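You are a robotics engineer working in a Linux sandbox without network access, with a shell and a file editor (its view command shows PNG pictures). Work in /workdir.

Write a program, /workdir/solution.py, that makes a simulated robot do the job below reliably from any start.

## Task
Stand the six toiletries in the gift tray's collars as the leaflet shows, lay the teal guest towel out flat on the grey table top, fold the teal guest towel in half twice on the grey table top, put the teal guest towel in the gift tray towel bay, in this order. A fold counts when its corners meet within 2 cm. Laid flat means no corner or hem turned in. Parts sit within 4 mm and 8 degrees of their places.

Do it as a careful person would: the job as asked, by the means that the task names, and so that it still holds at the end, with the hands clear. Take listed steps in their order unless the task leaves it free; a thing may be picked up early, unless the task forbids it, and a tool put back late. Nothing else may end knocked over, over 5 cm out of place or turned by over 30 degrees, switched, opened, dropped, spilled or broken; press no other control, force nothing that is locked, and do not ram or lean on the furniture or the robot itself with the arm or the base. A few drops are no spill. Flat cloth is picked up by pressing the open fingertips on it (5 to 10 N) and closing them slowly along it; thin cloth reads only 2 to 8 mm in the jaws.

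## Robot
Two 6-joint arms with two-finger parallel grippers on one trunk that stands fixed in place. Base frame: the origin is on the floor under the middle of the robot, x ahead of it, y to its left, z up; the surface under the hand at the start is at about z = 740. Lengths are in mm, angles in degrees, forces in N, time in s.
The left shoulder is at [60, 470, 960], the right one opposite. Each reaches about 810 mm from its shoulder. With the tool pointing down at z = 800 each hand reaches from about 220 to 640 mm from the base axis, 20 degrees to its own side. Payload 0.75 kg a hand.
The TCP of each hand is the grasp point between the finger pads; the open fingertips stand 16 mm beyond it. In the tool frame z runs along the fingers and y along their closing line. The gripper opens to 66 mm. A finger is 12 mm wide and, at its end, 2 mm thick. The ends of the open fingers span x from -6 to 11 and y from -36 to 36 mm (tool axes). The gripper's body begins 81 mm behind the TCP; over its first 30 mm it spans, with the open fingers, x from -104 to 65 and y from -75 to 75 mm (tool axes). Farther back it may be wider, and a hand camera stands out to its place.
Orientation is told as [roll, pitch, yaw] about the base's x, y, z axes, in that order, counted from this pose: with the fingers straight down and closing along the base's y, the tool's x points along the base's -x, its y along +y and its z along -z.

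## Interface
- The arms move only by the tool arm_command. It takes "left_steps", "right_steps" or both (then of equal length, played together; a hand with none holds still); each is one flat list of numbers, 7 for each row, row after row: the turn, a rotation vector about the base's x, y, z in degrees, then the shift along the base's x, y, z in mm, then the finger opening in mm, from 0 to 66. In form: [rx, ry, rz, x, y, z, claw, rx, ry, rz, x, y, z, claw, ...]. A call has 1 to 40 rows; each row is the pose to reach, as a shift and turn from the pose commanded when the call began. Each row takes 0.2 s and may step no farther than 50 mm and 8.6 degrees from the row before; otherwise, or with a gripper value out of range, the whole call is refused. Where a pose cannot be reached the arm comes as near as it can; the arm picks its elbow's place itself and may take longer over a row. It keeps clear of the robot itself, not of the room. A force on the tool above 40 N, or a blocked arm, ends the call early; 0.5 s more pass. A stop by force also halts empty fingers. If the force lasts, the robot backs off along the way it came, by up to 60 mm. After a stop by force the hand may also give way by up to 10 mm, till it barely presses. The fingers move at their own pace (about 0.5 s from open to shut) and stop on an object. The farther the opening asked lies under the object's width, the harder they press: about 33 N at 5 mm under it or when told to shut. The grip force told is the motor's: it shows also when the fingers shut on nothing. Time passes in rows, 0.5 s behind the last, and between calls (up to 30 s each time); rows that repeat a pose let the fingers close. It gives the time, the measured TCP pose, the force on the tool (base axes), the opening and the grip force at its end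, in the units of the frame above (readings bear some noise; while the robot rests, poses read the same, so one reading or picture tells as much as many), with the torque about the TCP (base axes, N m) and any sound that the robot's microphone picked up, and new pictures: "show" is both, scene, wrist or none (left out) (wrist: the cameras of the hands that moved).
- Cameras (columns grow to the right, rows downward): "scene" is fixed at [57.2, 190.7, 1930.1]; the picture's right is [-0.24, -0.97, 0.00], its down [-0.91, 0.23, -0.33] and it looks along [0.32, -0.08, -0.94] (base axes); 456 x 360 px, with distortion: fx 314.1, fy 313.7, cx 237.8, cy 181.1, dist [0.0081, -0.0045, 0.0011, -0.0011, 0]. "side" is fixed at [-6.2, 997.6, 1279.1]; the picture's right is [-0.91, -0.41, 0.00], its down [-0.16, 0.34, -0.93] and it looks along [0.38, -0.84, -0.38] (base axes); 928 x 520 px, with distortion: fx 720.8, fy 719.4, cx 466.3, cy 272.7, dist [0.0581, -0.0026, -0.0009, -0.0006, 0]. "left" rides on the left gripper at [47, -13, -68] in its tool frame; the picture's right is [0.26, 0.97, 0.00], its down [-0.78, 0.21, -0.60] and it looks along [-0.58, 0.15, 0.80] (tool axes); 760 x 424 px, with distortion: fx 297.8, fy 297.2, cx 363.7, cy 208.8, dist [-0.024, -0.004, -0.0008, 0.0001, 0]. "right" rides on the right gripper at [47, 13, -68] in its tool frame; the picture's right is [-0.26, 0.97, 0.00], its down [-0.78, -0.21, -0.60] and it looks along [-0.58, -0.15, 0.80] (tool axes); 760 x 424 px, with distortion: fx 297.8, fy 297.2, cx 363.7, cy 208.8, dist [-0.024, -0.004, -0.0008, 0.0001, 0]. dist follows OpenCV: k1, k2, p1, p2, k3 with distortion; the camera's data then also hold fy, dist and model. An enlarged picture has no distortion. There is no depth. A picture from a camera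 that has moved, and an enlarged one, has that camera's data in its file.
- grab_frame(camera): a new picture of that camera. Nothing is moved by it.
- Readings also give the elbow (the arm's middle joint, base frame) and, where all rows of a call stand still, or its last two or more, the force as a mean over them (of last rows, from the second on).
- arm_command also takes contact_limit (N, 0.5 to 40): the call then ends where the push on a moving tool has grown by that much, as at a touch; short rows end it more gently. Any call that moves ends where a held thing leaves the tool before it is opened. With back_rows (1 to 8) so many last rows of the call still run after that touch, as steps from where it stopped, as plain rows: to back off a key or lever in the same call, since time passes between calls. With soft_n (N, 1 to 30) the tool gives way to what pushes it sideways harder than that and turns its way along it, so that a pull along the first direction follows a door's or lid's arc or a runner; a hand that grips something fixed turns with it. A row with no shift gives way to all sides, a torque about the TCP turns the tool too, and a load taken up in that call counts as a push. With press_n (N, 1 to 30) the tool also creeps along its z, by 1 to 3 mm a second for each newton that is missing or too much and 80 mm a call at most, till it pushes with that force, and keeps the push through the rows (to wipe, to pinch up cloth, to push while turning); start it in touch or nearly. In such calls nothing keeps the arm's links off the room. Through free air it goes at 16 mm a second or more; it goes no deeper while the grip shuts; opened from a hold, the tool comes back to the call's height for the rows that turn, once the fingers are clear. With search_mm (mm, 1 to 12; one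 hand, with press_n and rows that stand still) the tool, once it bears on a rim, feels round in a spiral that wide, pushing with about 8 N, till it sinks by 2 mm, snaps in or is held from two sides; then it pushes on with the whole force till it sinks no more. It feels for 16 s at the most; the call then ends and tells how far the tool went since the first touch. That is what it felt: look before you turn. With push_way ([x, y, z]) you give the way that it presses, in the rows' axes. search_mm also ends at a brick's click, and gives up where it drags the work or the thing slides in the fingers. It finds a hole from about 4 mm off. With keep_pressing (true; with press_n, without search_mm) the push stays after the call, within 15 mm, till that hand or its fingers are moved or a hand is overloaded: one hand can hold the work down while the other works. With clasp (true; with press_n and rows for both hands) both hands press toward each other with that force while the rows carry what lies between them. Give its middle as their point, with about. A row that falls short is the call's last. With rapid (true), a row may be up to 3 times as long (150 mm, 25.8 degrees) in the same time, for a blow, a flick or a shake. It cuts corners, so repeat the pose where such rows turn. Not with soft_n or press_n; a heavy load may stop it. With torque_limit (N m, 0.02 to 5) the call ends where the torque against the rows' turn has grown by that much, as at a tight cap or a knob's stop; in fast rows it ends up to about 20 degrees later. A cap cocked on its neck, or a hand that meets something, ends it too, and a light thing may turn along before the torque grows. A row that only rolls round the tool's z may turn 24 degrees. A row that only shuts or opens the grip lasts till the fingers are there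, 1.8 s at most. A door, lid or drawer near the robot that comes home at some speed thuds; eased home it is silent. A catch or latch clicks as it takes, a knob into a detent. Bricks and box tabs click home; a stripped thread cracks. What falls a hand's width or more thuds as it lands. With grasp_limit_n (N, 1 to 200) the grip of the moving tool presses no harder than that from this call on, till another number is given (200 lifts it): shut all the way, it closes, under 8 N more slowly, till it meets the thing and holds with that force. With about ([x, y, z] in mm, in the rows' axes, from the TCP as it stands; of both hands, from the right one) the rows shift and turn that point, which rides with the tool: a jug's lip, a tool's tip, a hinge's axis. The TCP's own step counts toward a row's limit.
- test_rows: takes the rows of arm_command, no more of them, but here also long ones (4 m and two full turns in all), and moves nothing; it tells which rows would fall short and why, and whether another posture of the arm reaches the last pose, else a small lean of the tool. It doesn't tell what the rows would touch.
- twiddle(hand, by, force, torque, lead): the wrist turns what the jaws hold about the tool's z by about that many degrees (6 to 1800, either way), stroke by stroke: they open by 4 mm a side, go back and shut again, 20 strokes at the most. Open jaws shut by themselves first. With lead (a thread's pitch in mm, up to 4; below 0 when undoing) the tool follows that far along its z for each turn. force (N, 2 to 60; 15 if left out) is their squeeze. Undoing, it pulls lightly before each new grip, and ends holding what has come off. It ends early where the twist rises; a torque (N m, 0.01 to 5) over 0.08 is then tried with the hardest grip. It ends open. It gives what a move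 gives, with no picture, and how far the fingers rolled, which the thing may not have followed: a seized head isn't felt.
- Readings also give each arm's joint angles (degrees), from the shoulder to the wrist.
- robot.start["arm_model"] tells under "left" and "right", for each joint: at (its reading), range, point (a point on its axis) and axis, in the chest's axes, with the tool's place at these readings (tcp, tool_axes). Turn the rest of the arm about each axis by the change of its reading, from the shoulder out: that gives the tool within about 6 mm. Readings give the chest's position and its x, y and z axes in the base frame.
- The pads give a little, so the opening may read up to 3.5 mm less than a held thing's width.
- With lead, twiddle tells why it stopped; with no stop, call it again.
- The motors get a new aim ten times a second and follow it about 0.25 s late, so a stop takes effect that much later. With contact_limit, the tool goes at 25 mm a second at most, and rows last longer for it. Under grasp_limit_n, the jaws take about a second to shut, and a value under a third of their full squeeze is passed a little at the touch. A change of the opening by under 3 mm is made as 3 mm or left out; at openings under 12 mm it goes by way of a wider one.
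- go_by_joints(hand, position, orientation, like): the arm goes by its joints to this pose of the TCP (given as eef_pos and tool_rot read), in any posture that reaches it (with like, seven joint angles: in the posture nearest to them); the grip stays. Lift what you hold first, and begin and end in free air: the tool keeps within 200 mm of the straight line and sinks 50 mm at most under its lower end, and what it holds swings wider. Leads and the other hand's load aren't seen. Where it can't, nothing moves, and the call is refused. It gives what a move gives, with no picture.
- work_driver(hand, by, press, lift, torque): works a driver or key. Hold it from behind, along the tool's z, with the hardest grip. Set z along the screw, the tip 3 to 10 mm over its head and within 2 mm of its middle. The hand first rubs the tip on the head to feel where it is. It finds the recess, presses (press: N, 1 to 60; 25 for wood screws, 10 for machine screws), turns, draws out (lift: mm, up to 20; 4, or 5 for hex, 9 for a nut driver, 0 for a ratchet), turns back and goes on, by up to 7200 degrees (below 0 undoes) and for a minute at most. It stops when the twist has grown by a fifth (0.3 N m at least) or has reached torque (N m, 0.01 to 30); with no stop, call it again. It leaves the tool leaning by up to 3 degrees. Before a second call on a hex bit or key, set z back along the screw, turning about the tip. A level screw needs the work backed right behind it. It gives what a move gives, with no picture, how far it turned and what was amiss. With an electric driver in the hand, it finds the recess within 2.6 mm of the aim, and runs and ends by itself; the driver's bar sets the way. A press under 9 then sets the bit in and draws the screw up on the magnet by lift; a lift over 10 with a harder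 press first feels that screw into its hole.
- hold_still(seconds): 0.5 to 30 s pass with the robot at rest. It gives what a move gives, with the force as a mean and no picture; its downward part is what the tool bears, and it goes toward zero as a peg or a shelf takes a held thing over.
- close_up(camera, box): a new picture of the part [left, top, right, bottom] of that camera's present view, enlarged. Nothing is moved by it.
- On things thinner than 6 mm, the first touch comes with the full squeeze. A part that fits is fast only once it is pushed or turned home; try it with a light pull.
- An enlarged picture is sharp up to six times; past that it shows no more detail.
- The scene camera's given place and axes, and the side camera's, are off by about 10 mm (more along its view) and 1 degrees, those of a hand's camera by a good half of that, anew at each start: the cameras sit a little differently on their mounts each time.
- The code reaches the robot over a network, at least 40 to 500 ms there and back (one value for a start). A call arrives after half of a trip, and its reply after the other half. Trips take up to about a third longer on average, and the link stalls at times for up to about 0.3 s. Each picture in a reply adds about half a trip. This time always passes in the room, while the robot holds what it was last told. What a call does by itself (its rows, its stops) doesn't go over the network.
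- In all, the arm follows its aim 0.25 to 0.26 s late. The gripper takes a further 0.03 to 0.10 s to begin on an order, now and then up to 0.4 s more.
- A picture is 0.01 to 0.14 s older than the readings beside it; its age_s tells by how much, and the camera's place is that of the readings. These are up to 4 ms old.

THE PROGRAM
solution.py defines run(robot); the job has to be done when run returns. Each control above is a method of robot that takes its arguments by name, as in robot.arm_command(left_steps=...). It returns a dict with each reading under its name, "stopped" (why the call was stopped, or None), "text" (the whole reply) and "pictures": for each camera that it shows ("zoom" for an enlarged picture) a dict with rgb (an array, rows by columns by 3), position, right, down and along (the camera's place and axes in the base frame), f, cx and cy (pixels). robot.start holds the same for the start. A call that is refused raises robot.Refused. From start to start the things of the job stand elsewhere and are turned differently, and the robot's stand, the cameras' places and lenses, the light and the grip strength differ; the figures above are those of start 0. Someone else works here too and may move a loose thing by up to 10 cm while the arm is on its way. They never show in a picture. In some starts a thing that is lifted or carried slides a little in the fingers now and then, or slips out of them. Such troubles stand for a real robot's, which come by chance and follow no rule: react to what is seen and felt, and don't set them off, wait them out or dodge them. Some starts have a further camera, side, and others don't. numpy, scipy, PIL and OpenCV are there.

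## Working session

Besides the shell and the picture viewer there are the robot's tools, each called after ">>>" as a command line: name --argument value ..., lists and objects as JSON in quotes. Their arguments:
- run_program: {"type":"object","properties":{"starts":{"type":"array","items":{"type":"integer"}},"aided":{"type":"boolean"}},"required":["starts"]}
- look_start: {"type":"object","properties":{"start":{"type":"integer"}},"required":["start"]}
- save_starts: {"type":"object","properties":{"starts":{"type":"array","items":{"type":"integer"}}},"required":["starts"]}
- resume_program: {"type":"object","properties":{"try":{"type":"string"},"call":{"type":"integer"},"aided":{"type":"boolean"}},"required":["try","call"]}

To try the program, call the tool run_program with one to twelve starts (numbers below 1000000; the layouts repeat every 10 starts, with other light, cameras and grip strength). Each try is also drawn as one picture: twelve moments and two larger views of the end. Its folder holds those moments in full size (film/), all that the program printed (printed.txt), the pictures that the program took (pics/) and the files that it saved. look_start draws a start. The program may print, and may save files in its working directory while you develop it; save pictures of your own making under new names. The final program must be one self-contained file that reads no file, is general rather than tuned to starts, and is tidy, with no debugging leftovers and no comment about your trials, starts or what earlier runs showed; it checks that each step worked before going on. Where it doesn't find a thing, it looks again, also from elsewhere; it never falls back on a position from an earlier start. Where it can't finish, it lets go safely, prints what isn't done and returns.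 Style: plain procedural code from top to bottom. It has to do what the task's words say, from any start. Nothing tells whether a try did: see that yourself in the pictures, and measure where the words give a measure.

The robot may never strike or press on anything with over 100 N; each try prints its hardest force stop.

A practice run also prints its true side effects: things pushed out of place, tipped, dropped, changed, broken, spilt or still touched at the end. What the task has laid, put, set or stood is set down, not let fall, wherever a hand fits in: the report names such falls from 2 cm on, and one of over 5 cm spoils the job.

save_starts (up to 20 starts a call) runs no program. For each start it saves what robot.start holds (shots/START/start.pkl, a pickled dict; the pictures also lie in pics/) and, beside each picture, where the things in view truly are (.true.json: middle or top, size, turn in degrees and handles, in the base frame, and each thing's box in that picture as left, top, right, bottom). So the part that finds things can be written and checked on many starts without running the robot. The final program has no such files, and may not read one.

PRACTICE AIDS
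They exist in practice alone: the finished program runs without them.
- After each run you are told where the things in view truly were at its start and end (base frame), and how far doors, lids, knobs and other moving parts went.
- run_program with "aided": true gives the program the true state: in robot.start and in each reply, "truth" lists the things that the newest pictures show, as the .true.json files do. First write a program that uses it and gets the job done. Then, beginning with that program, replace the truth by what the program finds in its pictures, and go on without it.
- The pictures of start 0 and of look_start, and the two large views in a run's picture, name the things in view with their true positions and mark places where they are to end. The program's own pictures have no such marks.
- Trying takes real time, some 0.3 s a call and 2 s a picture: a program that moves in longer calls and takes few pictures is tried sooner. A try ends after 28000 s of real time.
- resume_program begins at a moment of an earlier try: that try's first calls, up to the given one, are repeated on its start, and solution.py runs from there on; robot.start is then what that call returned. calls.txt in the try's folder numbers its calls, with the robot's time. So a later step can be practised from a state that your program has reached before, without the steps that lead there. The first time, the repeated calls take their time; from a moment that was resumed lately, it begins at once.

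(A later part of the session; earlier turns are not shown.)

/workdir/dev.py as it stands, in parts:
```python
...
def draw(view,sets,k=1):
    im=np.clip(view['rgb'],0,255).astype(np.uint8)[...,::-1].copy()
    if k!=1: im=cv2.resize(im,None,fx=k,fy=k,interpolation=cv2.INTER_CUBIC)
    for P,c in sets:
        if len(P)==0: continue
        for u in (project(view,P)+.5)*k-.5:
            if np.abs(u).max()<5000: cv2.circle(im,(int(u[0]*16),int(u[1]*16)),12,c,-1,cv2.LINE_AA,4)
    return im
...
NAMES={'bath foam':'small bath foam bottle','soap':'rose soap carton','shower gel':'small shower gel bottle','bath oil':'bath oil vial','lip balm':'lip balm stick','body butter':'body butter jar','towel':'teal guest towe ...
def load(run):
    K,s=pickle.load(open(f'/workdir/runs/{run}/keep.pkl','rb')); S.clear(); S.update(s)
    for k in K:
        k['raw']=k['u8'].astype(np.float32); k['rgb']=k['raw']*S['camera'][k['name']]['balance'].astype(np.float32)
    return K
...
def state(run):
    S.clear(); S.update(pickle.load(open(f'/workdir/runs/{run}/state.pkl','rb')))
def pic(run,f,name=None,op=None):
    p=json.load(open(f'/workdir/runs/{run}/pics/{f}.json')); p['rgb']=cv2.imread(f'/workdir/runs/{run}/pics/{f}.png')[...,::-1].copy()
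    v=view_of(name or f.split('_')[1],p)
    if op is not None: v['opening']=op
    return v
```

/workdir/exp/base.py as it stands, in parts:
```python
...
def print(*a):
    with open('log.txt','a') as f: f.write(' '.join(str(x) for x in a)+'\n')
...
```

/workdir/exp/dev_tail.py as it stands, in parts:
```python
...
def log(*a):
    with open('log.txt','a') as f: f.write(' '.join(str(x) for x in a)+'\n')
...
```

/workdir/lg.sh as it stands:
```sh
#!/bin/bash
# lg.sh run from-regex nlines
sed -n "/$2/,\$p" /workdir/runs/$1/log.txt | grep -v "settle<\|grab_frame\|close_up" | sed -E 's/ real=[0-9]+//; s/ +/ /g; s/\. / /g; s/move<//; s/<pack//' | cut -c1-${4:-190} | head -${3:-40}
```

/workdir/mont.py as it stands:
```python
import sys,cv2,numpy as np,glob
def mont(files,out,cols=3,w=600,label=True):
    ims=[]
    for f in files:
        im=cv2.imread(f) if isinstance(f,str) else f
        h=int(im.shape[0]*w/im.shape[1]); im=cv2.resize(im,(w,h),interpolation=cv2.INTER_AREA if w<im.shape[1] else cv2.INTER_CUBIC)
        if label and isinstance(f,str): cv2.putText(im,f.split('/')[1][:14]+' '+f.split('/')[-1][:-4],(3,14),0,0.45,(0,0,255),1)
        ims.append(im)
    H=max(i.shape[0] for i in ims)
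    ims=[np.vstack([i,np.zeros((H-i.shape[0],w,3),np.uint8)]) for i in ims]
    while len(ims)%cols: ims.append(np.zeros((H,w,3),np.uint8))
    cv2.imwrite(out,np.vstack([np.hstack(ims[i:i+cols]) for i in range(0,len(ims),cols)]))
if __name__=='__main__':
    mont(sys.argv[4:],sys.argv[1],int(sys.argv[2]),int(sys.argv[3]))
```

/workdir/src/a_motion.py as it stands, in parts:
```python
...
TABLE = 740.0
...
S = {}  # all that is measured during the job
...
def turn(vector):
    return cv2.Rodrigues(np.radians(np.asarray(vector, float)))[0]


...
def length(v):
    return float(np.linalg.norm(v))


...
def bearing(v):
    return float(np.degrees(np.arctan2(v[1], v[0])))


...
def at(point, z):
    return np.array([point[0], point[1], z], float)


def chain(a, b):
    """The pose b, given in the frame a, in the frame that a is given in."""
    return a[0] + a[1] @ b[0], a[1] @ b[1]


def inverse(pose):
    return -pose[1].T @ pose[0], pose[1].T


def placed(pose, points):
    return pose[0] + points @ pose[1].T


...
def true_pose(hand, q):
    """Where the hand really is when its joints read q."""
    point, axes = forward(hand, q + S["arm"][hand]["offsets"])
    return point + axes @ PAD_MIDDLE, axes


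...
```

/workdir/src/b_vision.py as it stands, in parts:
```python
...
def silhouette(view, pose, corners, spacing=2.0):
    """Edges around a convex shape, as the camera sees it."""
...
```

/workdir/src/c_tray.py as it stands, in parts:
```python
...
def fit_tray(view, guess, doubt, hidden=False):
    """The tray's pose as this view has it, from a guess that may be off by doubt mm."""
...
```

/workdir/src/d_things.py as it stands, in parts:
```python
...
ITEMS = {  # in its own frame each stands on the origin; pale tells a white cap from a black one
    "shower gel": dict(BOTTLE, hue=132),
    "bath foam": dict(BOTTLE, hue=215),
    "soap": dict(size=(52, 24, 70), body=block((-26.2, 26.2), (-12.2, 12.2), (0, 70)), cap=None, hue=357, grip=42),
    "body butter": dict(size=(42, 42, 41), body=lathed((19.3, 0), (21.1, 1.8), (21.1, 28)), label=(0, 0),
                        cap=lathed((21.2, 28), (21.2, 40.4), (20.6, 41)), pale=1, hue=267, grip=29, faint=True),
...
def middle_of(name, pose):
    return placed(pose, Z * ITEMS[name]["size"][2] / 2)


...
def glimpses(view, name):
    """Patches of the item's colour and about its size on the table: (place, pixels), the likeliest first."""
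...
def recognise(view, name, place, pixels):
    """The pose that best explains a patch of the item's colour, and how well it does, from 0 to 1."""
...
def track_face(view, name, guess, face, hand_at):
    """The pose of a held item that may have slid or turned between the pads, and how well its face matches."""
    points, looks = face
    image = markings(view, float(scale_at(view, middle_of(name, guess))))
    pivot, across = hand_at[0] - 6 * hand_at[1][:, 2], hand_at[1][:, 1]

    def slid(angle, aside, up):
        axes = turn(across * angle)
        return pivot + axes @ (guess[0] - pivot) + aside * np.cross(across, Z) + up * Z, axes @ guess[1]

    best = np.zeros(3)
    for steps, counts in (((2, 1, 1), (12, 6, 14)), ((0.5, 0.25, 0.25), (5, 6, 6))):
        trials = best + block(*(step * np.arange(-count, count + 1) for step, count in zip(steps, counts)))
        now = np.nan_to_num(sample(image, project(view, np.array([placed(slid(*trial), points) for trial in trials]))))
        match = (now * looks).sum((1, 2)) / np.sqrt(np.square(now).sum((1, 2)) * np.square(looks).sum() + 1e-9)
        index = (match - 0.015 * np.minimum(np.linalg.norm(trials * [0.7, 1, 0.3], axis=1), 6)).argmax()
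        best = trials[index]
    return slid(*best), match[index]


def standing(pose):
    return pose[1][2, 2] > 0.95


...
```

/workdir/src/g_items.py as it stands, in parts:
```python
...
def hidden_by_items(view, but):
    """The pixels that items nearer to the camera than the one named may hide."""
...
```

```bash
cd /workdir && grep -h "track " runs/011_start*/log.txt | sed -E 's/ +/ /g; s/true=.*//' | awk '{print}' | grep "lip balm\|bath oil" | cut -c1-130 | head -70
```

```text
 track lip balm match=0.89 step=[ 0. 0. 0. -0.1 -0.5 -1.8] err_rel_tray=[-0. -0.1 -4.1] 
 track lip balm match=0.73 step=[ 7. -0. -0.2 0.1 11.7 -5.8] err_rel_tray=[-0.5 6.3 -2.4] 
 track lip balm match=0.70 step=[ 0.5 0. -0. -0. 0.8 -1. ] err_rel_tray=[ 0.2 6.5 -3.5] 
 track lip balm match=0.71 step=[-0.5 0. 0. -0. -1. -0.8] err_rel_tray=[-0.2 5.8 -4.2] 
 track lip balm match=0.70 step=[ 0. 0. 0. 0. 0. -0.2] err_rel_tray=[-0.4 6.2 -4.4] 
 track lip balm match=0.71 step=[-1.5 0. 0. -0. -3.6 4.2] err_rel_tray=[ 0.8 6.3 -0.9] 
 track lip balm match=0.68 step=[0. 0. 0. 0. 0. 0.] err_rel_tray=[ 0.7 6.4 -1.3] 
 track lip balm match=0.71 step=[ 0. 0. 0. -0. -0.2 0.5] err_rel_tray=[ 1.7 6.6 -1.2] 
 track lip balm match=0.69 step=[ 0. 0. 0. -0. -0.2 -0.2] err_rel_tray=[ 0.5 5.8 -1.6] 
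 track lip balm match=0.70 step=[0. 0. 0. 0. 0. 0.2] err_rel_tray=[ 1.3 5.4 -1. ] 
 track lip balm match=0.69 step=[ 0. 0. 0. 0. 0. -0.2] err_rel_tray=[ 1.3 5.7 -0.9] 
 track lip balm match=0.72 step=[0. 0. 0. 0. 0. 0.5] err_rel_tray=[ 1. 5.9 -0.6] 
 track lip balm match=0.69 step=[ 0. 0. 0. 0. 0. -0.2] err_rel_tray=[ 0.7 5.9 -0.9] 
 track lip balm match=0.85 step=[-12.6 3.4 -0.3 -4.1 -15.3 2. ] err_rel_tray=[-3.1 -4.1 -1. ] 
 track lip balm match=0.76 step=[ 7.5 -0. -0.1 0. 10.8 -3.2] err_rel_tray=[ 0.6 6.2 -1.5] 
 track lip balm match=0.76 step=[0. 0. 0. 0. 0. 0.2] err_rel_tray=[ 0.2 5.8 -2.5] 
 track lip balm match=0.76 step=[ 0. 0. 0. -0. -0.2 -1.5] err_rel_tray=[ 1.2 5.6 -2. ] 
 track lip balm match=0.75 step=[ 0. 0. 0. 0. 0.2 -0.5] err_rel_tray=[ 0.9 6.1 -3.3] 
 track lip balm match=0.57 step=[ 2.5 -0. 0. 0. 5. 3.9] err_rel_tray=[-0. 15.3 -4.2] 
 track lip balm match=0.55 step=[ 0.5 -0. 0. 0. 1.2 -1.5] err_rel_tray=[ 0.2 16. -6.3] 
 track bath oil match=0.94 step=[ 1. -0.3 -0. -0.1 -0.4 -2.5] err_rel_tray=[ 1.2 -1.5 -5.8] 
 track bath oil match=0.91 step=[-1. 0. 0. 0. 0.6 -3.3] err_rel_tray=[-0.3 -0.5 1.1] 
 track bath oil match=0.91 step=[ 0. 0. 0. -0. -0.2 0. ] err_rel_tray=[-0.9 -0.3 0.3] 
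 track bath oil match=0.58 step=[-25.5 0.8 0.1 -0.5 -17.5 11.6] err_rel_tray=[-0.5 -1.5 1.6] 
 track bath oil match=0.61 step=[-0.4 -0.2 0. -0.2 0.4 0.3] err_rel_tray=[ 3.8 -1.8 -1.7] 
 track bath oil match=0.83 step=[ 0. 0. 0. -0. -0.2 -0.2] err_rel_tray=[-0.6 -0.9 2. ] 
 track bath oil match=0.85 step=[0. 0. 0. 0. 0.2 0.2] err_rel_tray=[-0.3 -0.9 1.4] 
 track bath oil match=0.84 step=[-1. 0. 0. -0. -1.4 1. ] err_rel_tray=[ 1. -2.1 2.1] 
 track bath oil match=0.85 step=[0. 0. 0. 0. 0. 0.] err_rel_tray=[2.4 5.9 2. ] 
 track bath oil match=0.82 step=[ 0. 0. 0. 0. -1. 0.8] err_rel_tray=[ 1. -1. 2.3] 
 track bath oil match=0.87 step=[-0.5 -0. 0. -0. 1.7 -1.2] err_rel_tray=[0.5 3.4 1.9] 
 track bath oil match=0.86 step=[-2. -0.1 0. 0.1 -1.7 0.1] err_rel_tray=[ 1.7 -1.6 1.9] 
 track bath oil match=0.86 step=[ 0. 0. 0. 0. -0.5 0.2] err_rel_tray=[ 0.6 -1. 1.8] 
 track bath oil match=0.86 step=[-1. -0.1 0. 0.1 -0.9 0.5] err_rel_tray=[ 0.7 -1.2 2.3] 
 track bath oil match=0.86 step=[-1. -0.1 0. 0. -0.1 -0.4] err_rel_tray=[ 2. -0.1 1.6] 
 track bath oil match=0.82 step=[-0.5 -0.1 0. 0.1 -0.8 0.5] err_rel_tray=[-0.4 -3. 2. ] 
 track bath oil match=0.86 step=[ 0. 0. 0. 0. 0. -0.2] err_rel_tray=[3.3 3.1 2.3] 
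 track bath oil match=0.87 step=[ 0. 0. 0. 0. 0. -0.2] err_rel_tray=[-15.6 2.5 0.5] 
 track bath oil match=0.88 step=[ 0.5 0.1 -0. -0.2 1. 0.7] err_rel_tray=[ 0.2 -2. 1.4] 
 track bath oil match=0.87 step=[ 0. 0. 0. 0. 0. -0.8] err_rel_tray=[1. 0.7 1.5] 
 track bath oil match=0.87 step=[-1.5 -0.3 0. 0.3 -1.4 0.3] err_rel_tray=[-0.4 -1.5 1.3] 
 track bath oil match=0.85 step=[-0.5 -0.1 -0. -0.1 0.4 -0.2] err_rel_tray=[3.2 2.3 1.1] 
 track bath oil match=0.83 step=[-2.9 -0.7 0. 0.6 -2.6 1.1] err_rel_tray=[ 0.5 -1.2 1.5] 
 track bath oil match=0.84 step=[-0.5 -0.1 0. 0.1 -0.3 -0.2] err_rel_tray=[ 1. -0.9 1.6] 
 track bath oil match=0.87 step=[ 0. 0. 0. 0.1 -0.5 0.5] err_rel_tray=[ 0.1 -1.9 1.7] 
 track bath oil match=0.79 step=[ 0. 0. 0. -0.2 0.7 0. ] err_rel_tray=[-0. -0.3 1. ] 
 track bath oil match=0.81 step=[-1.4 -0.4 0. 0.5 -1.6 0.3] err_rel_tray=[ 2.3 -1. 0.5] 
 track bath oil match=0.78 step=[-0.5 -0.2 -0. -0.1 0.4 -0.2] err_rel_tray=[ 4.4 1.4 -1.3] 
 track bath oil match=0.82 step=[-0.5 -0. -0. 0. -0.8 -0.7] err_rel_tray=[-21.7 2.2 -7.5] 
 track bath oil match=0.86 step=[ 0.5 0.2 -0. -0.1 0.3 0.3] err_rel_tray=[ 0.8 -1.1 2.1] 
 track bath oil match=0.85 step=[-0.5 -0.2 0. -0.3 0.9 -0.5] err_rel_tray=[1.2 0.4 1.3] 
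 track bath oil match=0.86 step=[ 0.5 0.2 -0. 0.4 -0.9 0.5] err_rel_tray=[ 0.5 -1.2 2.1] 
 track bath oil match=0.85 step=[-0.5 -0.2 0. -0.2 0.4 -0.5] err_rel_tray=[1.1 0.3 1.8] 
 track bath oil match=0.85 step=[ 0. 0. 0. 0.1 -0.2 0.8] err_rel_tray=[-1. -2.3 1.9] 
 track bath oil match=0.84 step=[0. 0. 0. 0. 0. 0.] err_rel_tray=[ 0.3 -1.2 1.9] 
 track bath oil match=0.81 step=[-2.2 -1.1 0. 0.8 -1.6 0.3] err_rel_tray=[ 0.4 -0.8 2. ] 
 track bath oil match=0.84 step=[ 0. 0. 0. 0. 0. -0.2] err_rel_tray=[ 0.2 -0.8 2.2] 
 track bath oil match=0.84 step=[ 0. 0. 0. 0.2 -0.4 0.2] err_rel_tray=[ 0.8 -1.6 2.6] 
 track bath oil match=0.81 step=[-0.4 -0.2 0. -0.1 0.2 -0.2] err_rel_tray=[0. 0.1 2.6] 
 track bath oil match=0.82 step=[ 0. 0. 0. -0.3 -1. 0.2] err_rel_tray=[-10.7 9.7 2.4] 
 track bath oil match=0.77 step=[-0.9 -0.5 0. -0.8 1.4 -1. ] err_rel_tray=[ 0.9 1.1 -0.4] 
 track bath oil match=0.82 step=[ 0. 0. 0. 0.4 -0.6 0. ] err_rel_tray=[3. 3. 0.5] 
 track bath oil match=0.72 step=[ 0.4 0.3 0. -0.2 0.3 0.3] err_rel_tray=[ 3. 2.4 -2.1] 
 track bath oil match=0.69 step=[0. 0. 0. 0. 0. 0.] err_rel_tray=[ 3.2 3.8 -2.2] 
 track lip balm match=0.53 step=[-2.5 -0. 0.1 0.1 -4.9 2.9] err_rel_tray=[ -0.1 -10.3 4.1] 
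 track lip balm match=0.74 step=[ 0. 0. 0. -0. 2. -2.] err_rel_tray=[-0.1 -8.6 1.8] 
 track lip balm match=0.47 step=[10. 0.1 -0. -0.1 5.9 5. ] err_rel_tray=[ 1.9 -5.9 7.4] 
 track lip balm match=0.43 step=[ 0. 0. 0. -0.2 -0.4 0.5] err_rel_tray=[-7.1 -6.6 6.8] 
 track lip balm match=0.76 step=[-1. -0. 0. -0.1 2.1 -5.5] err_rel_tray=[ 1. 2.1 -2. ] 
 track lip balm match=0.79 step=[ 1. 0. 0. -0. 0.8 0.5] err_rel_tray=[ 1.3 2. -1.5] 
```

```bash
cd /workdir && cat > t29.py <<'E'
import re,numpy as np
for st in range(10):
    L=open(f'runs/011_start{st}/log.txt').read().splitlines(); cur=None; seq=[]; out=[]
    for l in L:
        if l.startswith('====='): cur=l[6:]
        m=re.match(r'#(\d+) t=\d+ real=\d+ move<lower_into_collar\S* r n=(\d+) \[(.*?)\] F=\[(.*?)\]',l)
        if m: seq.append((int(m[2]),np.array(m[3].split(),float),np.array(m[4].split(),float)))
        elif seq and 'settle' not in l:
            res='IN' if 'let_go' in l else 'BLK'
            k=3; a=seq[-3:] if res=='IN' or len(seq)<4 or seq[-2][0]<4 else seq[-4:-1]
            if res=='BLK' and len(a)==3 and a[2][1][2]>a[1][1][2]: a=a[:2]
            out.append(f"{cur[:6]} {res} "+' '.join(f"dz{b[1][2]-p[1][2]:.1f} dxy{np.hypot(*(b[1]-p[1])[:2]):.1f} F{p[2][2]:.0f}>{b[2][2]:.0f}" for p,b in zip(a,a[1:])))
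            seq=[]
    print(st,' | '.join(out[:9]))
E
python3 t29.py
```

```text
0 shower IN dz-10.2 dxy1.9 F3>4 dz-12.5 dxy0.8 F4>7 | bath f IN dz-10.5 dxy1.1 F3>3 dz-12.0 dxy0.7 F3>7 | soap IN dz-11.0 dxy0.6 F3>3 dz-13.2 dxy1.2 F3>7 | body b IN dz-12.8 dxy0.3 F3>3 dz-12.5 dxy0.4 F3>8 | lip ba BLK dz-10.8 dxy1.1 F3>4 dz-1.8 dxy3.8 F4>26 | lip ba BLK dz-11.1 dxy0.2 F3>9 dz-2.6 dxy6.3 F9>26 | lip ba BLK dz-7.4 dxy0.4 F3>11 | lip ba BLK dz-7.4 dxy0.2 F5>8 | lip ba BLK dz-7.3 dxy0.2 F4>10
1 shower IN dz-12.8 dxy1.2 F3>4 dz-11.1 dxy0.7 F4>6 | bath f IN dz-12.9 dxy0.4 F3>3 dz-11.2 dxy1.0 F3>4 | soap BLK dz-6.1 dxy2.3 F3>9 | soap BLK dz3.7 dxy1.2 F4>3 dz-8.8 dxy2.1 F3>8 | soap IN dz-10.5 dxy2.4 F3>2 dz-12.6 dxy1.2 F2>4
2 shower IN dz-13.0 dxy1.2 F3>2 dz-11.8 dxy0.6 F2>6 | bath f IN dz-13.7 dxy2.7 F4>3 dz-10.2 dxy1.7 F3>8 | soap IN dz-13.8 dxy1.1 F3>2 dz-9.8 dxy4.3 F2>4 | body b IN dz-9.2 dxy0.4 F2>3 dz-12.6 dxy0.9 F3>7 | lip ba BLK dz-4.5 dxy1.3 F4>18 | lip ba IN dz-12.1 dxy1.3 F4>4 dz-14.5 dxy0.1 F4>4
3 shower IN dz-14.2 dxy0.4 F3>3 dz-10.5 dxy0.5 F3>9 | bath f IN dz-12.9 dxy0.8 F3>3 dz-13.6 dxy1.0 F3>5
4 shower IN dz-12.8 dxy1.6 F3>4 dz-11.9 dxy0.4 F4>7 | bath f IN dz-8.7 dxy0.4 F2>4 dz-13.4 dxy0.1 F4>7 | soap IN dz-12.3 dxy1.0 F3>2 dz-12.8 dxy0.2 F2>6 | body b BLK dz-5.7 dxy0.9 F2>12 | body b IN dz-10.5 dxy2.1 F4>4 dz-11.8 dxy0.4 F4>10 | lip ba IN dz-13.8 dxy2.0 F4>4 dz-7.0 dxy0.8 F4>17 | bath o IN dz-11.2 dxy1.3 F4>4 dz-12.7 dxy0.9 F4>6
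5 shower IN dz-12.2 dxy1.9 F3>4 dz-12.7 dxy1.7 F4>4 | bath f IN dz-12.6 dxy0.5 F4>3 dz-10.6 dxy0.3 F3>6 | soap IN dz-8.9 dxy0.4 F3>4 dz-14.1 dxy2.2 F4>8 | body b IN dz-13.1 dxy0.9 F4>2 dz-11.0 dxy1.1 F2>8 | lip ba IN dz-11.8 dxy0.4 F3>3 dz-9.4 dxy0.9 F3>10 | bath o BLK dz-4.2 dxy1.2 F4>15 | bath o IN dz-11.7 dxy1.6 F3>3 dz-12.9 dxy1.3 F3>7
6 shower IN dz-10.4 dxy1.6 F1>2 dz-9.6 dxy4.0 F2>6 | bath f IN dz-10.9 dxy1.6 F4>3 dz-11.8 dxy0.2 F3>6
7 shower IN dz-11.5 dxy0.7 F3>3 dz-11.5 dxy0.9 F3>9 | bath f IN dz-10.8 dxy1.5 F3>4 dz-10.7 dxy0.6 F4>7 | soap IN dz-13.4 dxy1.7 F2>3 dz-13.3 dxy1.1 F3>4 | body b IN dz-10.1 dxy0.5 F2>3 dz-12.7 dxy0.4 F3>9 | lip ba IN dz-13.4 dxy2.3 F3>2 dz-9.3 dxy0.9 F2>9 | bath o IN dz-12.3 dxy1.8 F3>4 dz-12.2 dxy1.2 F4>7
8 shower IN dz-9.9 dxy1.9 F2>1 dz-12.4 dxy0.4 F1>6 | bath f IN dz-13.2 dxy0.5 F3>5 dz-8.5 dxy1.3 F5>9 | soap IN dz-11.6 dxy0.7 F3>2 dz-11.7 dxy1.5 F2>3 | body b IN dz-12.5 dxy0.2 F3>2 dz-11.7 dxy0.3 F2>6 | lip ba IN dz-14.1 dxy1.6 F3>2 dz-11.0 dxy1.0 F2>7 | bath o BLK dz-5.5 dxy1.3 F3>10 | bath o BLK dz-6.4 dxy0.9 F3>14 | bath o BLK dz-3.8 dxy0.5 F3>14 | bath o BLK dz1.4 dxy1.7 F3>3 dz-7.4 dxy1.4 F3>13
9 shower IN dz-14.2 dxy1.4 F3>2 dz-11.2 dxy1.2 F2>5 | bath f IN dz-13.1 dxy1.2 F4>3 dz-12.1 dxy0.4 F3>6 | soap IN dz-10.4 dxy1.0 F2>4 dz-14.6 dxy1.2 F4>5 | body b IN dz-11.2 dxy0.1 F3>4 dz-15.9 dxy1.2 F4>4 | lip ba IN dz-8.1 dxy2.4 F2>2 dz-14.4 dxy2.9 F2>4 | bath o BLK dz-6.4 dxy0.6 F3>10 | bath o BLK dz-5.8 dxy0.6 F2>8 | bath o BLK dz-0.8 dxy2.0 F2>3 dz-8.4 dxy0.4 F3>9 | bath o IN dz-10.3 dxy0.6 F3>3 dz-14.5 dxy0.8 F3>3
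```

```bash
cd /workdir && python3 - <<'E'
def sub(f,a,b,n=1):
    s=open(f).read(); assert s.count(a)>=1,(f,a); open(f,'w').write(s.replace(a,b) if n==0 else s.replace(a,b,n))
sub('src/d_things.py','''(match - 0.015 * np.minimum(np.linalg.norm(trials * [0.7, 1, 0.3], axis=1), 6)).argmax()''','''(match - np.minimum(np.linalg.norm(trials * [0.03, 0.04, 0.004], axis=1), 0.25)).argmax()''')
E
cat > t30.py <<'E'
exec(open('dev.py').read())
import collections
R=collections.defaultdict(list)
for st in range(10):
    K=load(f'011_start{st}')
    for name in ITEMS:
      ks=[k for k in K if k['tag']=='track' and k['item']==name and k['name']=='right' and length(k['guess'][0]-k['tray'][0])<190]
      if len(ks)<2: continue
      g=ks[0]['held']['right'][1]
      for k in ks[:2]:
        S['tray']=k['tray']; here=true_pose('right',k['q']); S['item']=dict(k['items'])
        p,m=track_face(k,name,chain(here,g),k['face'],here); g=chain(inverse(here),p)
      tray=fit_tray(k,k['tray'],0,hidden_by_items(k,None))[0]
      t=k['truth'][NAMES[name]]; tt=k['truth']['gift tray']
      rel=placed(inverse(tray),middle_of(name,p))-placed(inverse((at(tt['centre'],TABLE),turn(Z*(tt['yaw']+90)))),np.array(t['centre']))
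      R[name].append(np.r_[rel,m,t['tilt'],np.degrees(np.arccos(min(1,p[1][2,2])))])
for name in ITEMS:
    a=np.array(R[name]); print(name); print(a.T.round(1))
E
python3 t30.py
```

```text
shower gel
[[-0.6 -0.6 -0.5 -0.8 -0.5 -0.4 -0.3  0.2 -0.1 -0.6]
 [ 0.5 -1.7 -0.7  0.2  0.8  2.5 -1.3 -0.7  0.1  0.9]
 [ 1.7  4.   1.   0.6 -0.3  1.   1.8  1.1  1.1  1.8]
 [ 0.8  0.6  0.8  0.8  0.7  0.9  0.9  1.   0.5  0.8]
 [ 0.   0.   0.   1.   1.   0.   2.   0.   0.   1. ]
 [ 0.4  2.5  0.1  1.4  1.3  0.5  1.3  0.8  0.1  0.5]]
bath foam
[[-0.1 -1.1 -0.4 -0.4 -0.9 -1.1 -0.6 -0.5 -1.4 -1.4]
 [-2.2 -1.1 -0.2  0.6 -0.2  1.2 -0.7 -0.1  3.1  0.4]
 [ 3.2  1.5  2.3  0.2  2.   0.   0.5  0.7 -0.4  2.8]
 [ 0.8  0.7  0.6  0.7  0.7  0.7  0.9  0.9  0.7  0.9]
 [ 1.   2.   1.   1.   1.   1.   1.   0.   1.   1. ]
 [ 1.9  1.7  0.7  0.7  0.5  0.7  0.1  0.1  1.3  1.4]]
soap
[[-0.2 -2.2  0.3 -0.4 -1.2 -0.5 -1.6 -1. ]
 [ 0.2  4.1  2.1 -0.3  2.3  3.8  2.6  0. ]
 [ 2.6  0.9 -0.5 -1.1 -0.6 -0.6 -0.   1.8]
 [ 0.7  0.7  0.7  0.7  0.8  0.8  0.6  0.8]
 [ 0.   0.   1.   1.   1.   0.   1.   0. ]
 [ 0.6  0.3  0.7  0.6  0.5  0.4  0.1  0.5]]
body butter
[[-0.6  0.3 -1.1 -1.  -0.5  0.3 -1.6]
 [ 1.2 -0.8 -0.9  0.9 -0.5  3.1 -1.2]
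 [ 0.8  2.   0.6  0.5  1.5 -0.5  1.7]
 [ 0.7  0.5  0.8  0.9  0.7  0.5  0.9]
 [ 0.   1.   1.   1.   1.   1.   1. ]
 [ 0.8  0.3  0.8  0.6  0.4  0.   0.9]]
lip balm
[[-0.5 -0.5 -0.7 -0.8  0.4  0.3 -1.5]
 [ 0.1 -3.1 -0.5 -0.7  5.8  1.2 -0.4]
 [ 2.5 -7.6  1.8  2.5  1.4  0.1  1.8]
 [ 0.7  0.4  0.8  0.7  0.8  0.7  0.7]
 [ 7.  10.   1.   3.   1.   1.   1. ]
 [ 5.   7.7  0.4  1.1  0.4  0.6  1.7]]
bath oil
[[-1.7  0.  -1.4  0.1 -0.5 -0.8]
 [-2.3 -0.3 -0.8  0.8 -1.8 -4. ]
 [ 3.3  0.7  0.6  0.   0.4  0.4]
 [ 0.8  0.7  0.8  0.8  0.5  0.8]
 [ 1.   0.   2.   1.   2.   1. ]
 [ 2.8  1.3  1.9  0.3  1.5  0.9]]
```

```bash
cd /workdir && for s in 0 1 2 3 4 5 6 7 8 9; do awk '/^=====/{n=$2 $3} /set_claws<pick/{match($0,/o=[0-9.]+/); printf "%s:%s ", substr(n,1,6), substr($0,RSTART+2,RLENGTH-2)} END{print ""}' runs/011_start$s/log.txt; done; ./lg.sh 011_start6 "===== soap" 40 170
```

```text
shower:26.4 shower:26.4 bathfo:26.4 bathfo:26.7 soap:23.2 soap:23.2 bodybu:40.0 bodybu:40.3 lipbal:16.5 lipbal:16.8 lipbal:16.8 bathoi:20.6 bathoi:20.6 bathoi:20.6 bathoi:20.3 bathoi:20.3 bathoi:20.6 
shower:26.5 shower:26.5 bathfo:26.5 bathfo:26.5 soap:23.2 soap:23.2 
shower:26.5 shower:26.5 bathfo:26.1 bathfo:26.5 soap:23.0 soap:23.0 bodybu:41.0 bodybu:41.0 bodybu:41.0 lipbal:18.3 lipbal:17.9 lipbal:16.8 bathoi:20.7 bathoi:20.7 
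shower:26.7 shower:26.7 bathfo:26.7 soap:23.1 soap:23.1 
shower:26.6 bathfo:26.6 bathfo:26.6 soap:23.0 soap:23.0 bodybu:40.8 bodybu:40.8 bodybu:41.0 lipbal:16.8 lipbal:16.5 bathoi:20.3 bathoi:20.3 
shower:26.6 shower:26.6 bathfo:26.6 bathfo:26.6 soap:23.0 bodybu:40.9 bodybu:40.3 lipbal:16.8 lipbal:16.5 bathoi:20.4 bathoi:20.4 
shower:26.6 shower:26.6 bathfo:26.6 bathfo:26.4 soap:23.1 
shower:26.4 shower:26.4 bathfo:26.4 soap:23.0 soap:23.0 bodybu:40.8 bodybu:40.8 bodybu:40.8 bodybu:40.8 lipbal:16.8 bathoi:20.4 bathoi:20.4 
shower:26.6 shower:26.5 bathfo:26.5 bathfo:26.5 soap:23.2 soap:23.2 bodybu:40.8 bodybu:40.6 lipbal:16.7 lipbal:16.6 bathoi:20.5 bathoi:20.5 
shower:26.6 bathfo:26.6 bathfo:26.6 soap:23.3 soap:23.3 bodybu:41.0 lipbal:16.8 bathoi:20.6 
===== soap
#129 t=187 travel<park r n=9 [ 297.6 -485.4 1050.1] F=[6.5 0.6 4.2] o=43.6 g=0.2 
#130 t=190 travel<pick l n=10 [535.7 128.9 811.2] F=[-12.2 9.4 0.8] o=50.4 g=0.0 
 fit soap examine share=0.42 step=[-0.2 0.1 3 4.1 1.7 2.6] mid=[559.7 117.1 777.6] tilt=0.2 true=[ 550 139 775 -123 0.]
#133 t=193 travel<overview l n=10 [ 366.3 325.6 1077.7] F=[-1 -0.8 -4.8] o=50.4 g=0.1 
#135 t=196 travel<pick l n=10 [512.5 154.7 820.2] F=[-9.5 7.8 1.9] o=50.4 g=0.0 
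 fit soap examine share=0.31 step=[-0.1 -0 14.1 7.4 -1.4 1.5] mid=[544.9 147.6 776.4] tilt=0.2 true=[ 550 139 775 -123 0.]
#138 t=199 travel<overview l n=9 [ 361.9 325.5 1077.5] F=[-0.9 -0.4 -4.7] o=50.4 g=0.1 
#140 t=202 travel<pick l n=10 [544.9 153.8 819.2] F=[-13.2 5.9 1 ] o=50.4 g=0.1 
 fit soap examine share=0.15 step=[ 0 -0.1 -1.8 1 -0.4 -0.9] mid=[556.1 132.3 774.1] tilt=0.3 true=[ 550 139 775 -123 0.]
#144 t=205 pick l n=4 [555.6 127.8 780.9] F=[-13.7 9.2 2.3] o=50.5 g=0.1 
 fit soap pick share=1.00 step=[-0 0.3 13.6 1.2 -5.3 0.6] mid=[557.5 127.6 774.7] tilt=0.3 true=[ 551 134 775 -109 0.]
#147 t=207 pick l n=3 [549.9 151.2 824.2] F=[15.3 -8.6 -3.1] o=50.4 g=0.0 
#148 t=209 travel<overview l n=10 [ 364.3 327.1 1083.1] F=[-0.9 0.3 -5.5] o=50.4 g=0.0 
#150 t=211 travel<park l n=5 [ 293.1 489.8 1043 ] F=[ 7.2 -0.8 5.2] o=50.4 g=0.0 
#151 t=213 travel<overview r n=5 [ 361.6 -333.3 1066.3] F=[-7.8 -3.9 -6.2] o=43.6 g=0.0 
#153 t=214 travel<park r n=5 [ 294.6 -491.1 1045.9] F=[7 0.4 4.9] o=43.6 g=0.1 
#154 t=217 travel<overview l n=9 [ 360.9 151.8 1062.9] F=[-8 8.7 -6.6] o=50.4 g=0.0 
#156 t=221 travel<pick l n=14 [554.3 147.8 823.7] F=[-19.4 8.7 0.7] o=50.4 g=0.1 
 fit soap examine share=0.84 step=[-0.1 0.3 -0.1 1.3 -2.8 -0.8] mid=[556.2 126.5 774.3] tilt=0.1 true=[ 550 134 775 -108 0.]
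#159 t=223 pick l n=4 [554.9 124.6 782.8] F=[ 2.7 -0.9 2.8] o=50.4 g=0.0 
 fit soap pick share=0.67 step=[-0.1 0.1 0.2 -0.3 1 0.4] mid=[556 127.6 774.6] tilt=0.2 true=[ 550 134 775 -108 0.]
#161 t=226 set_claws<pick l n=7 [554.3 124.6 780.6] F=[ 2.2 -0.7 4 ] o=23.1 g=32.4 
#163 t=227 pick l n=2 [554.8 125.8 808.3] F=[-1 1.1 -7 ] o=23.1 g=32.3 
Traceback (most recent call last):
 File "solution.py", line 1543, in run
 log('=====',n); pack(n); log('packed',n,S['debug'],tpose(n))
 ~~~~^^^
 File "solution.py", line 1463, in pack
 set_down(hand)
 ~~~~~~~~^^^^^^
 File "solution.py", line 1306, in set_down
 if not carry(hand, (point + 30 * Z, axes)):
 ~~~~~^^^^^^^^^^^^^^^^^^^^^^^^^^^^^^
 File "solution.py", line 1269, in carry
 travel(hand, chain(item_goal, inverse(S["held"][hand][1])), pace=30)
 ~~~~~~^^^^^^^^^^^^^^^^^^^^^^^^^^^^^^^^^^^^^^^^^^^^^^^^^^^^^^^^^^^^^^
 File "solution.py", line 967, in travel
 return go(hand, *route_to(hand, goal, but), **options)
 ~~~~~~~~^^^^^^^^^^^^^^^^^
```

```bash
cd /workdir && ls runs/011_start6/pics | grep png | sed -n '/13[0-9]_\|14[0-9]_/p' | tr '\n' ' '; cat > t31.py <<'E'
exec(open('dev.py').read())
K=load('011_start6'); ks=[k for k in K if k.get('item')=='soap' and k['tag']=='examine']
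items=ks[0]['items']; tray=ks[0]['tray']
state('011_start6'); S['tray']=tray; S['item']=dict(items)
ims=[]
import os
for f in sorted(os.listdir('runs/011_start6/pics')):
    if f.endswith('left.png') and 131<=int(f[:3])<=143:
        v=pic('011_start6',f[:-4],op=50.4); gl=glimpses(v,'soap'); sets=[]
        for g in gl[:2]:
            p,sh=recognise(v,'soap',*g); print(f,g[0],len(g[1]),round(sh,2),middle_of('soap',p),bearing(p[1][:,0]),standing(p))
            sets.append((placed(p,silhouette(v,p,ITEMS['soap']['body'])[0]),(0,255,0)))
        ims.append(draw(v,sets))
mont(ims[:6],'v/a.png',3,520)
E
python3 t31.py
```

```text
132_right.png 135_right.png 138_right.png 141_right.png Traceback (most recent call last):
  File "/workdir/t31.py", line 14, in <module>
    mont(ims[:6],'v/a.png',3,520)
    ~~~~^^^^^^^^^^^^^^^^^^^^^^^^^
  File "/workdir/mont.py", line 9, in mont
    H=max(i.shape[0] for i in ims)
ValueError: max() iterable argument is empty
```

```bash
cd /workdir && ls runs/011_start6/pics | grep png | tail -32 | tr '\n' ' '; grep -n "grab_frame\|close_up" runs/011_start6/log.txt | tail -16
```

```text
085_right.png 089_right.png 092_right.png 105_right.png 106_zoom.png 110_zoom.png 113_left.png 115_left.png 119_left.png 127_left.png 129_zoom.png 132_right.png 135_right.png 138_right.png 141_right.png 151_right.png 152_zoom.png 155_zoom.png 156_left.png 159_left.png 161_zoom.png 162_left.png 164_left.png 166_zoom.png 167_left.png 172_left.png 175_left.png 178_right.png 182_left.png 184_zoom.png 187_left.png 189_left.png 162:#128 close_up right look<check_collars<pack
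168:#131 close_up left look<examine<pick<pack
170:#132 grab_frame left look<examine<pick<pack
172:#134 grab_frame left look<overview<search_item<pack
174:#136 close_up left look<examine<pick<pack
176:#137 grab_frame left look<examine<pick<pack
178:#139 grab_frame left look<overview<search_item<pack
180:#141 close_up left look<examine<pick<pack
182:#142 grab_frame left look<examine<pick<pack
186:#146 grab_frame left look<pick<pack
190:#149 grab_frame left look<overview<search_item<pack
193:#152 grab_frame right look<overview<search_item<pack
196:#155 grab_frame left look<overview<search_item<pack
198:#157 close_up left look<examine<pick<pack
202:#160 grab_frame left look<pick<pack
205:#162 grab_frame left look<pick<pack
```

```bash
cd /workdir && sed -i "s/131<=int(f\[:3\])<=143/156<=int(f[:3])<=172/" t31.py && python3 t31.py
```

```text
156_left.png [557.33 132.89 740.  ] 19787 0.97 [556.99 134.37 773.8 ] 56.63453231750738 True
159_left.png [563.19 151.66 740.  ] 180 0.78 [537.51 148.94 774.98] -4.319025925541778 True
162_left.png [550.19 140.16 740.  ] 12285 0.94 [556.78 134.48 774.09] 56.4886925619297 True
164_left.png [562.12 149.63 740.  ] 288 0.75 [555.24 132.79 775.  ] 105.1833411998664 True
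167_left.png [555.25 133.11 740.  ] 18618 0.96 [556.1  132.88 774.16] 56.68474002082579 True
172_left.png [549.48 127.93 740.  ] 34833 1.0 [557.45 127.67 774.78] 70.25642918038564 True
```

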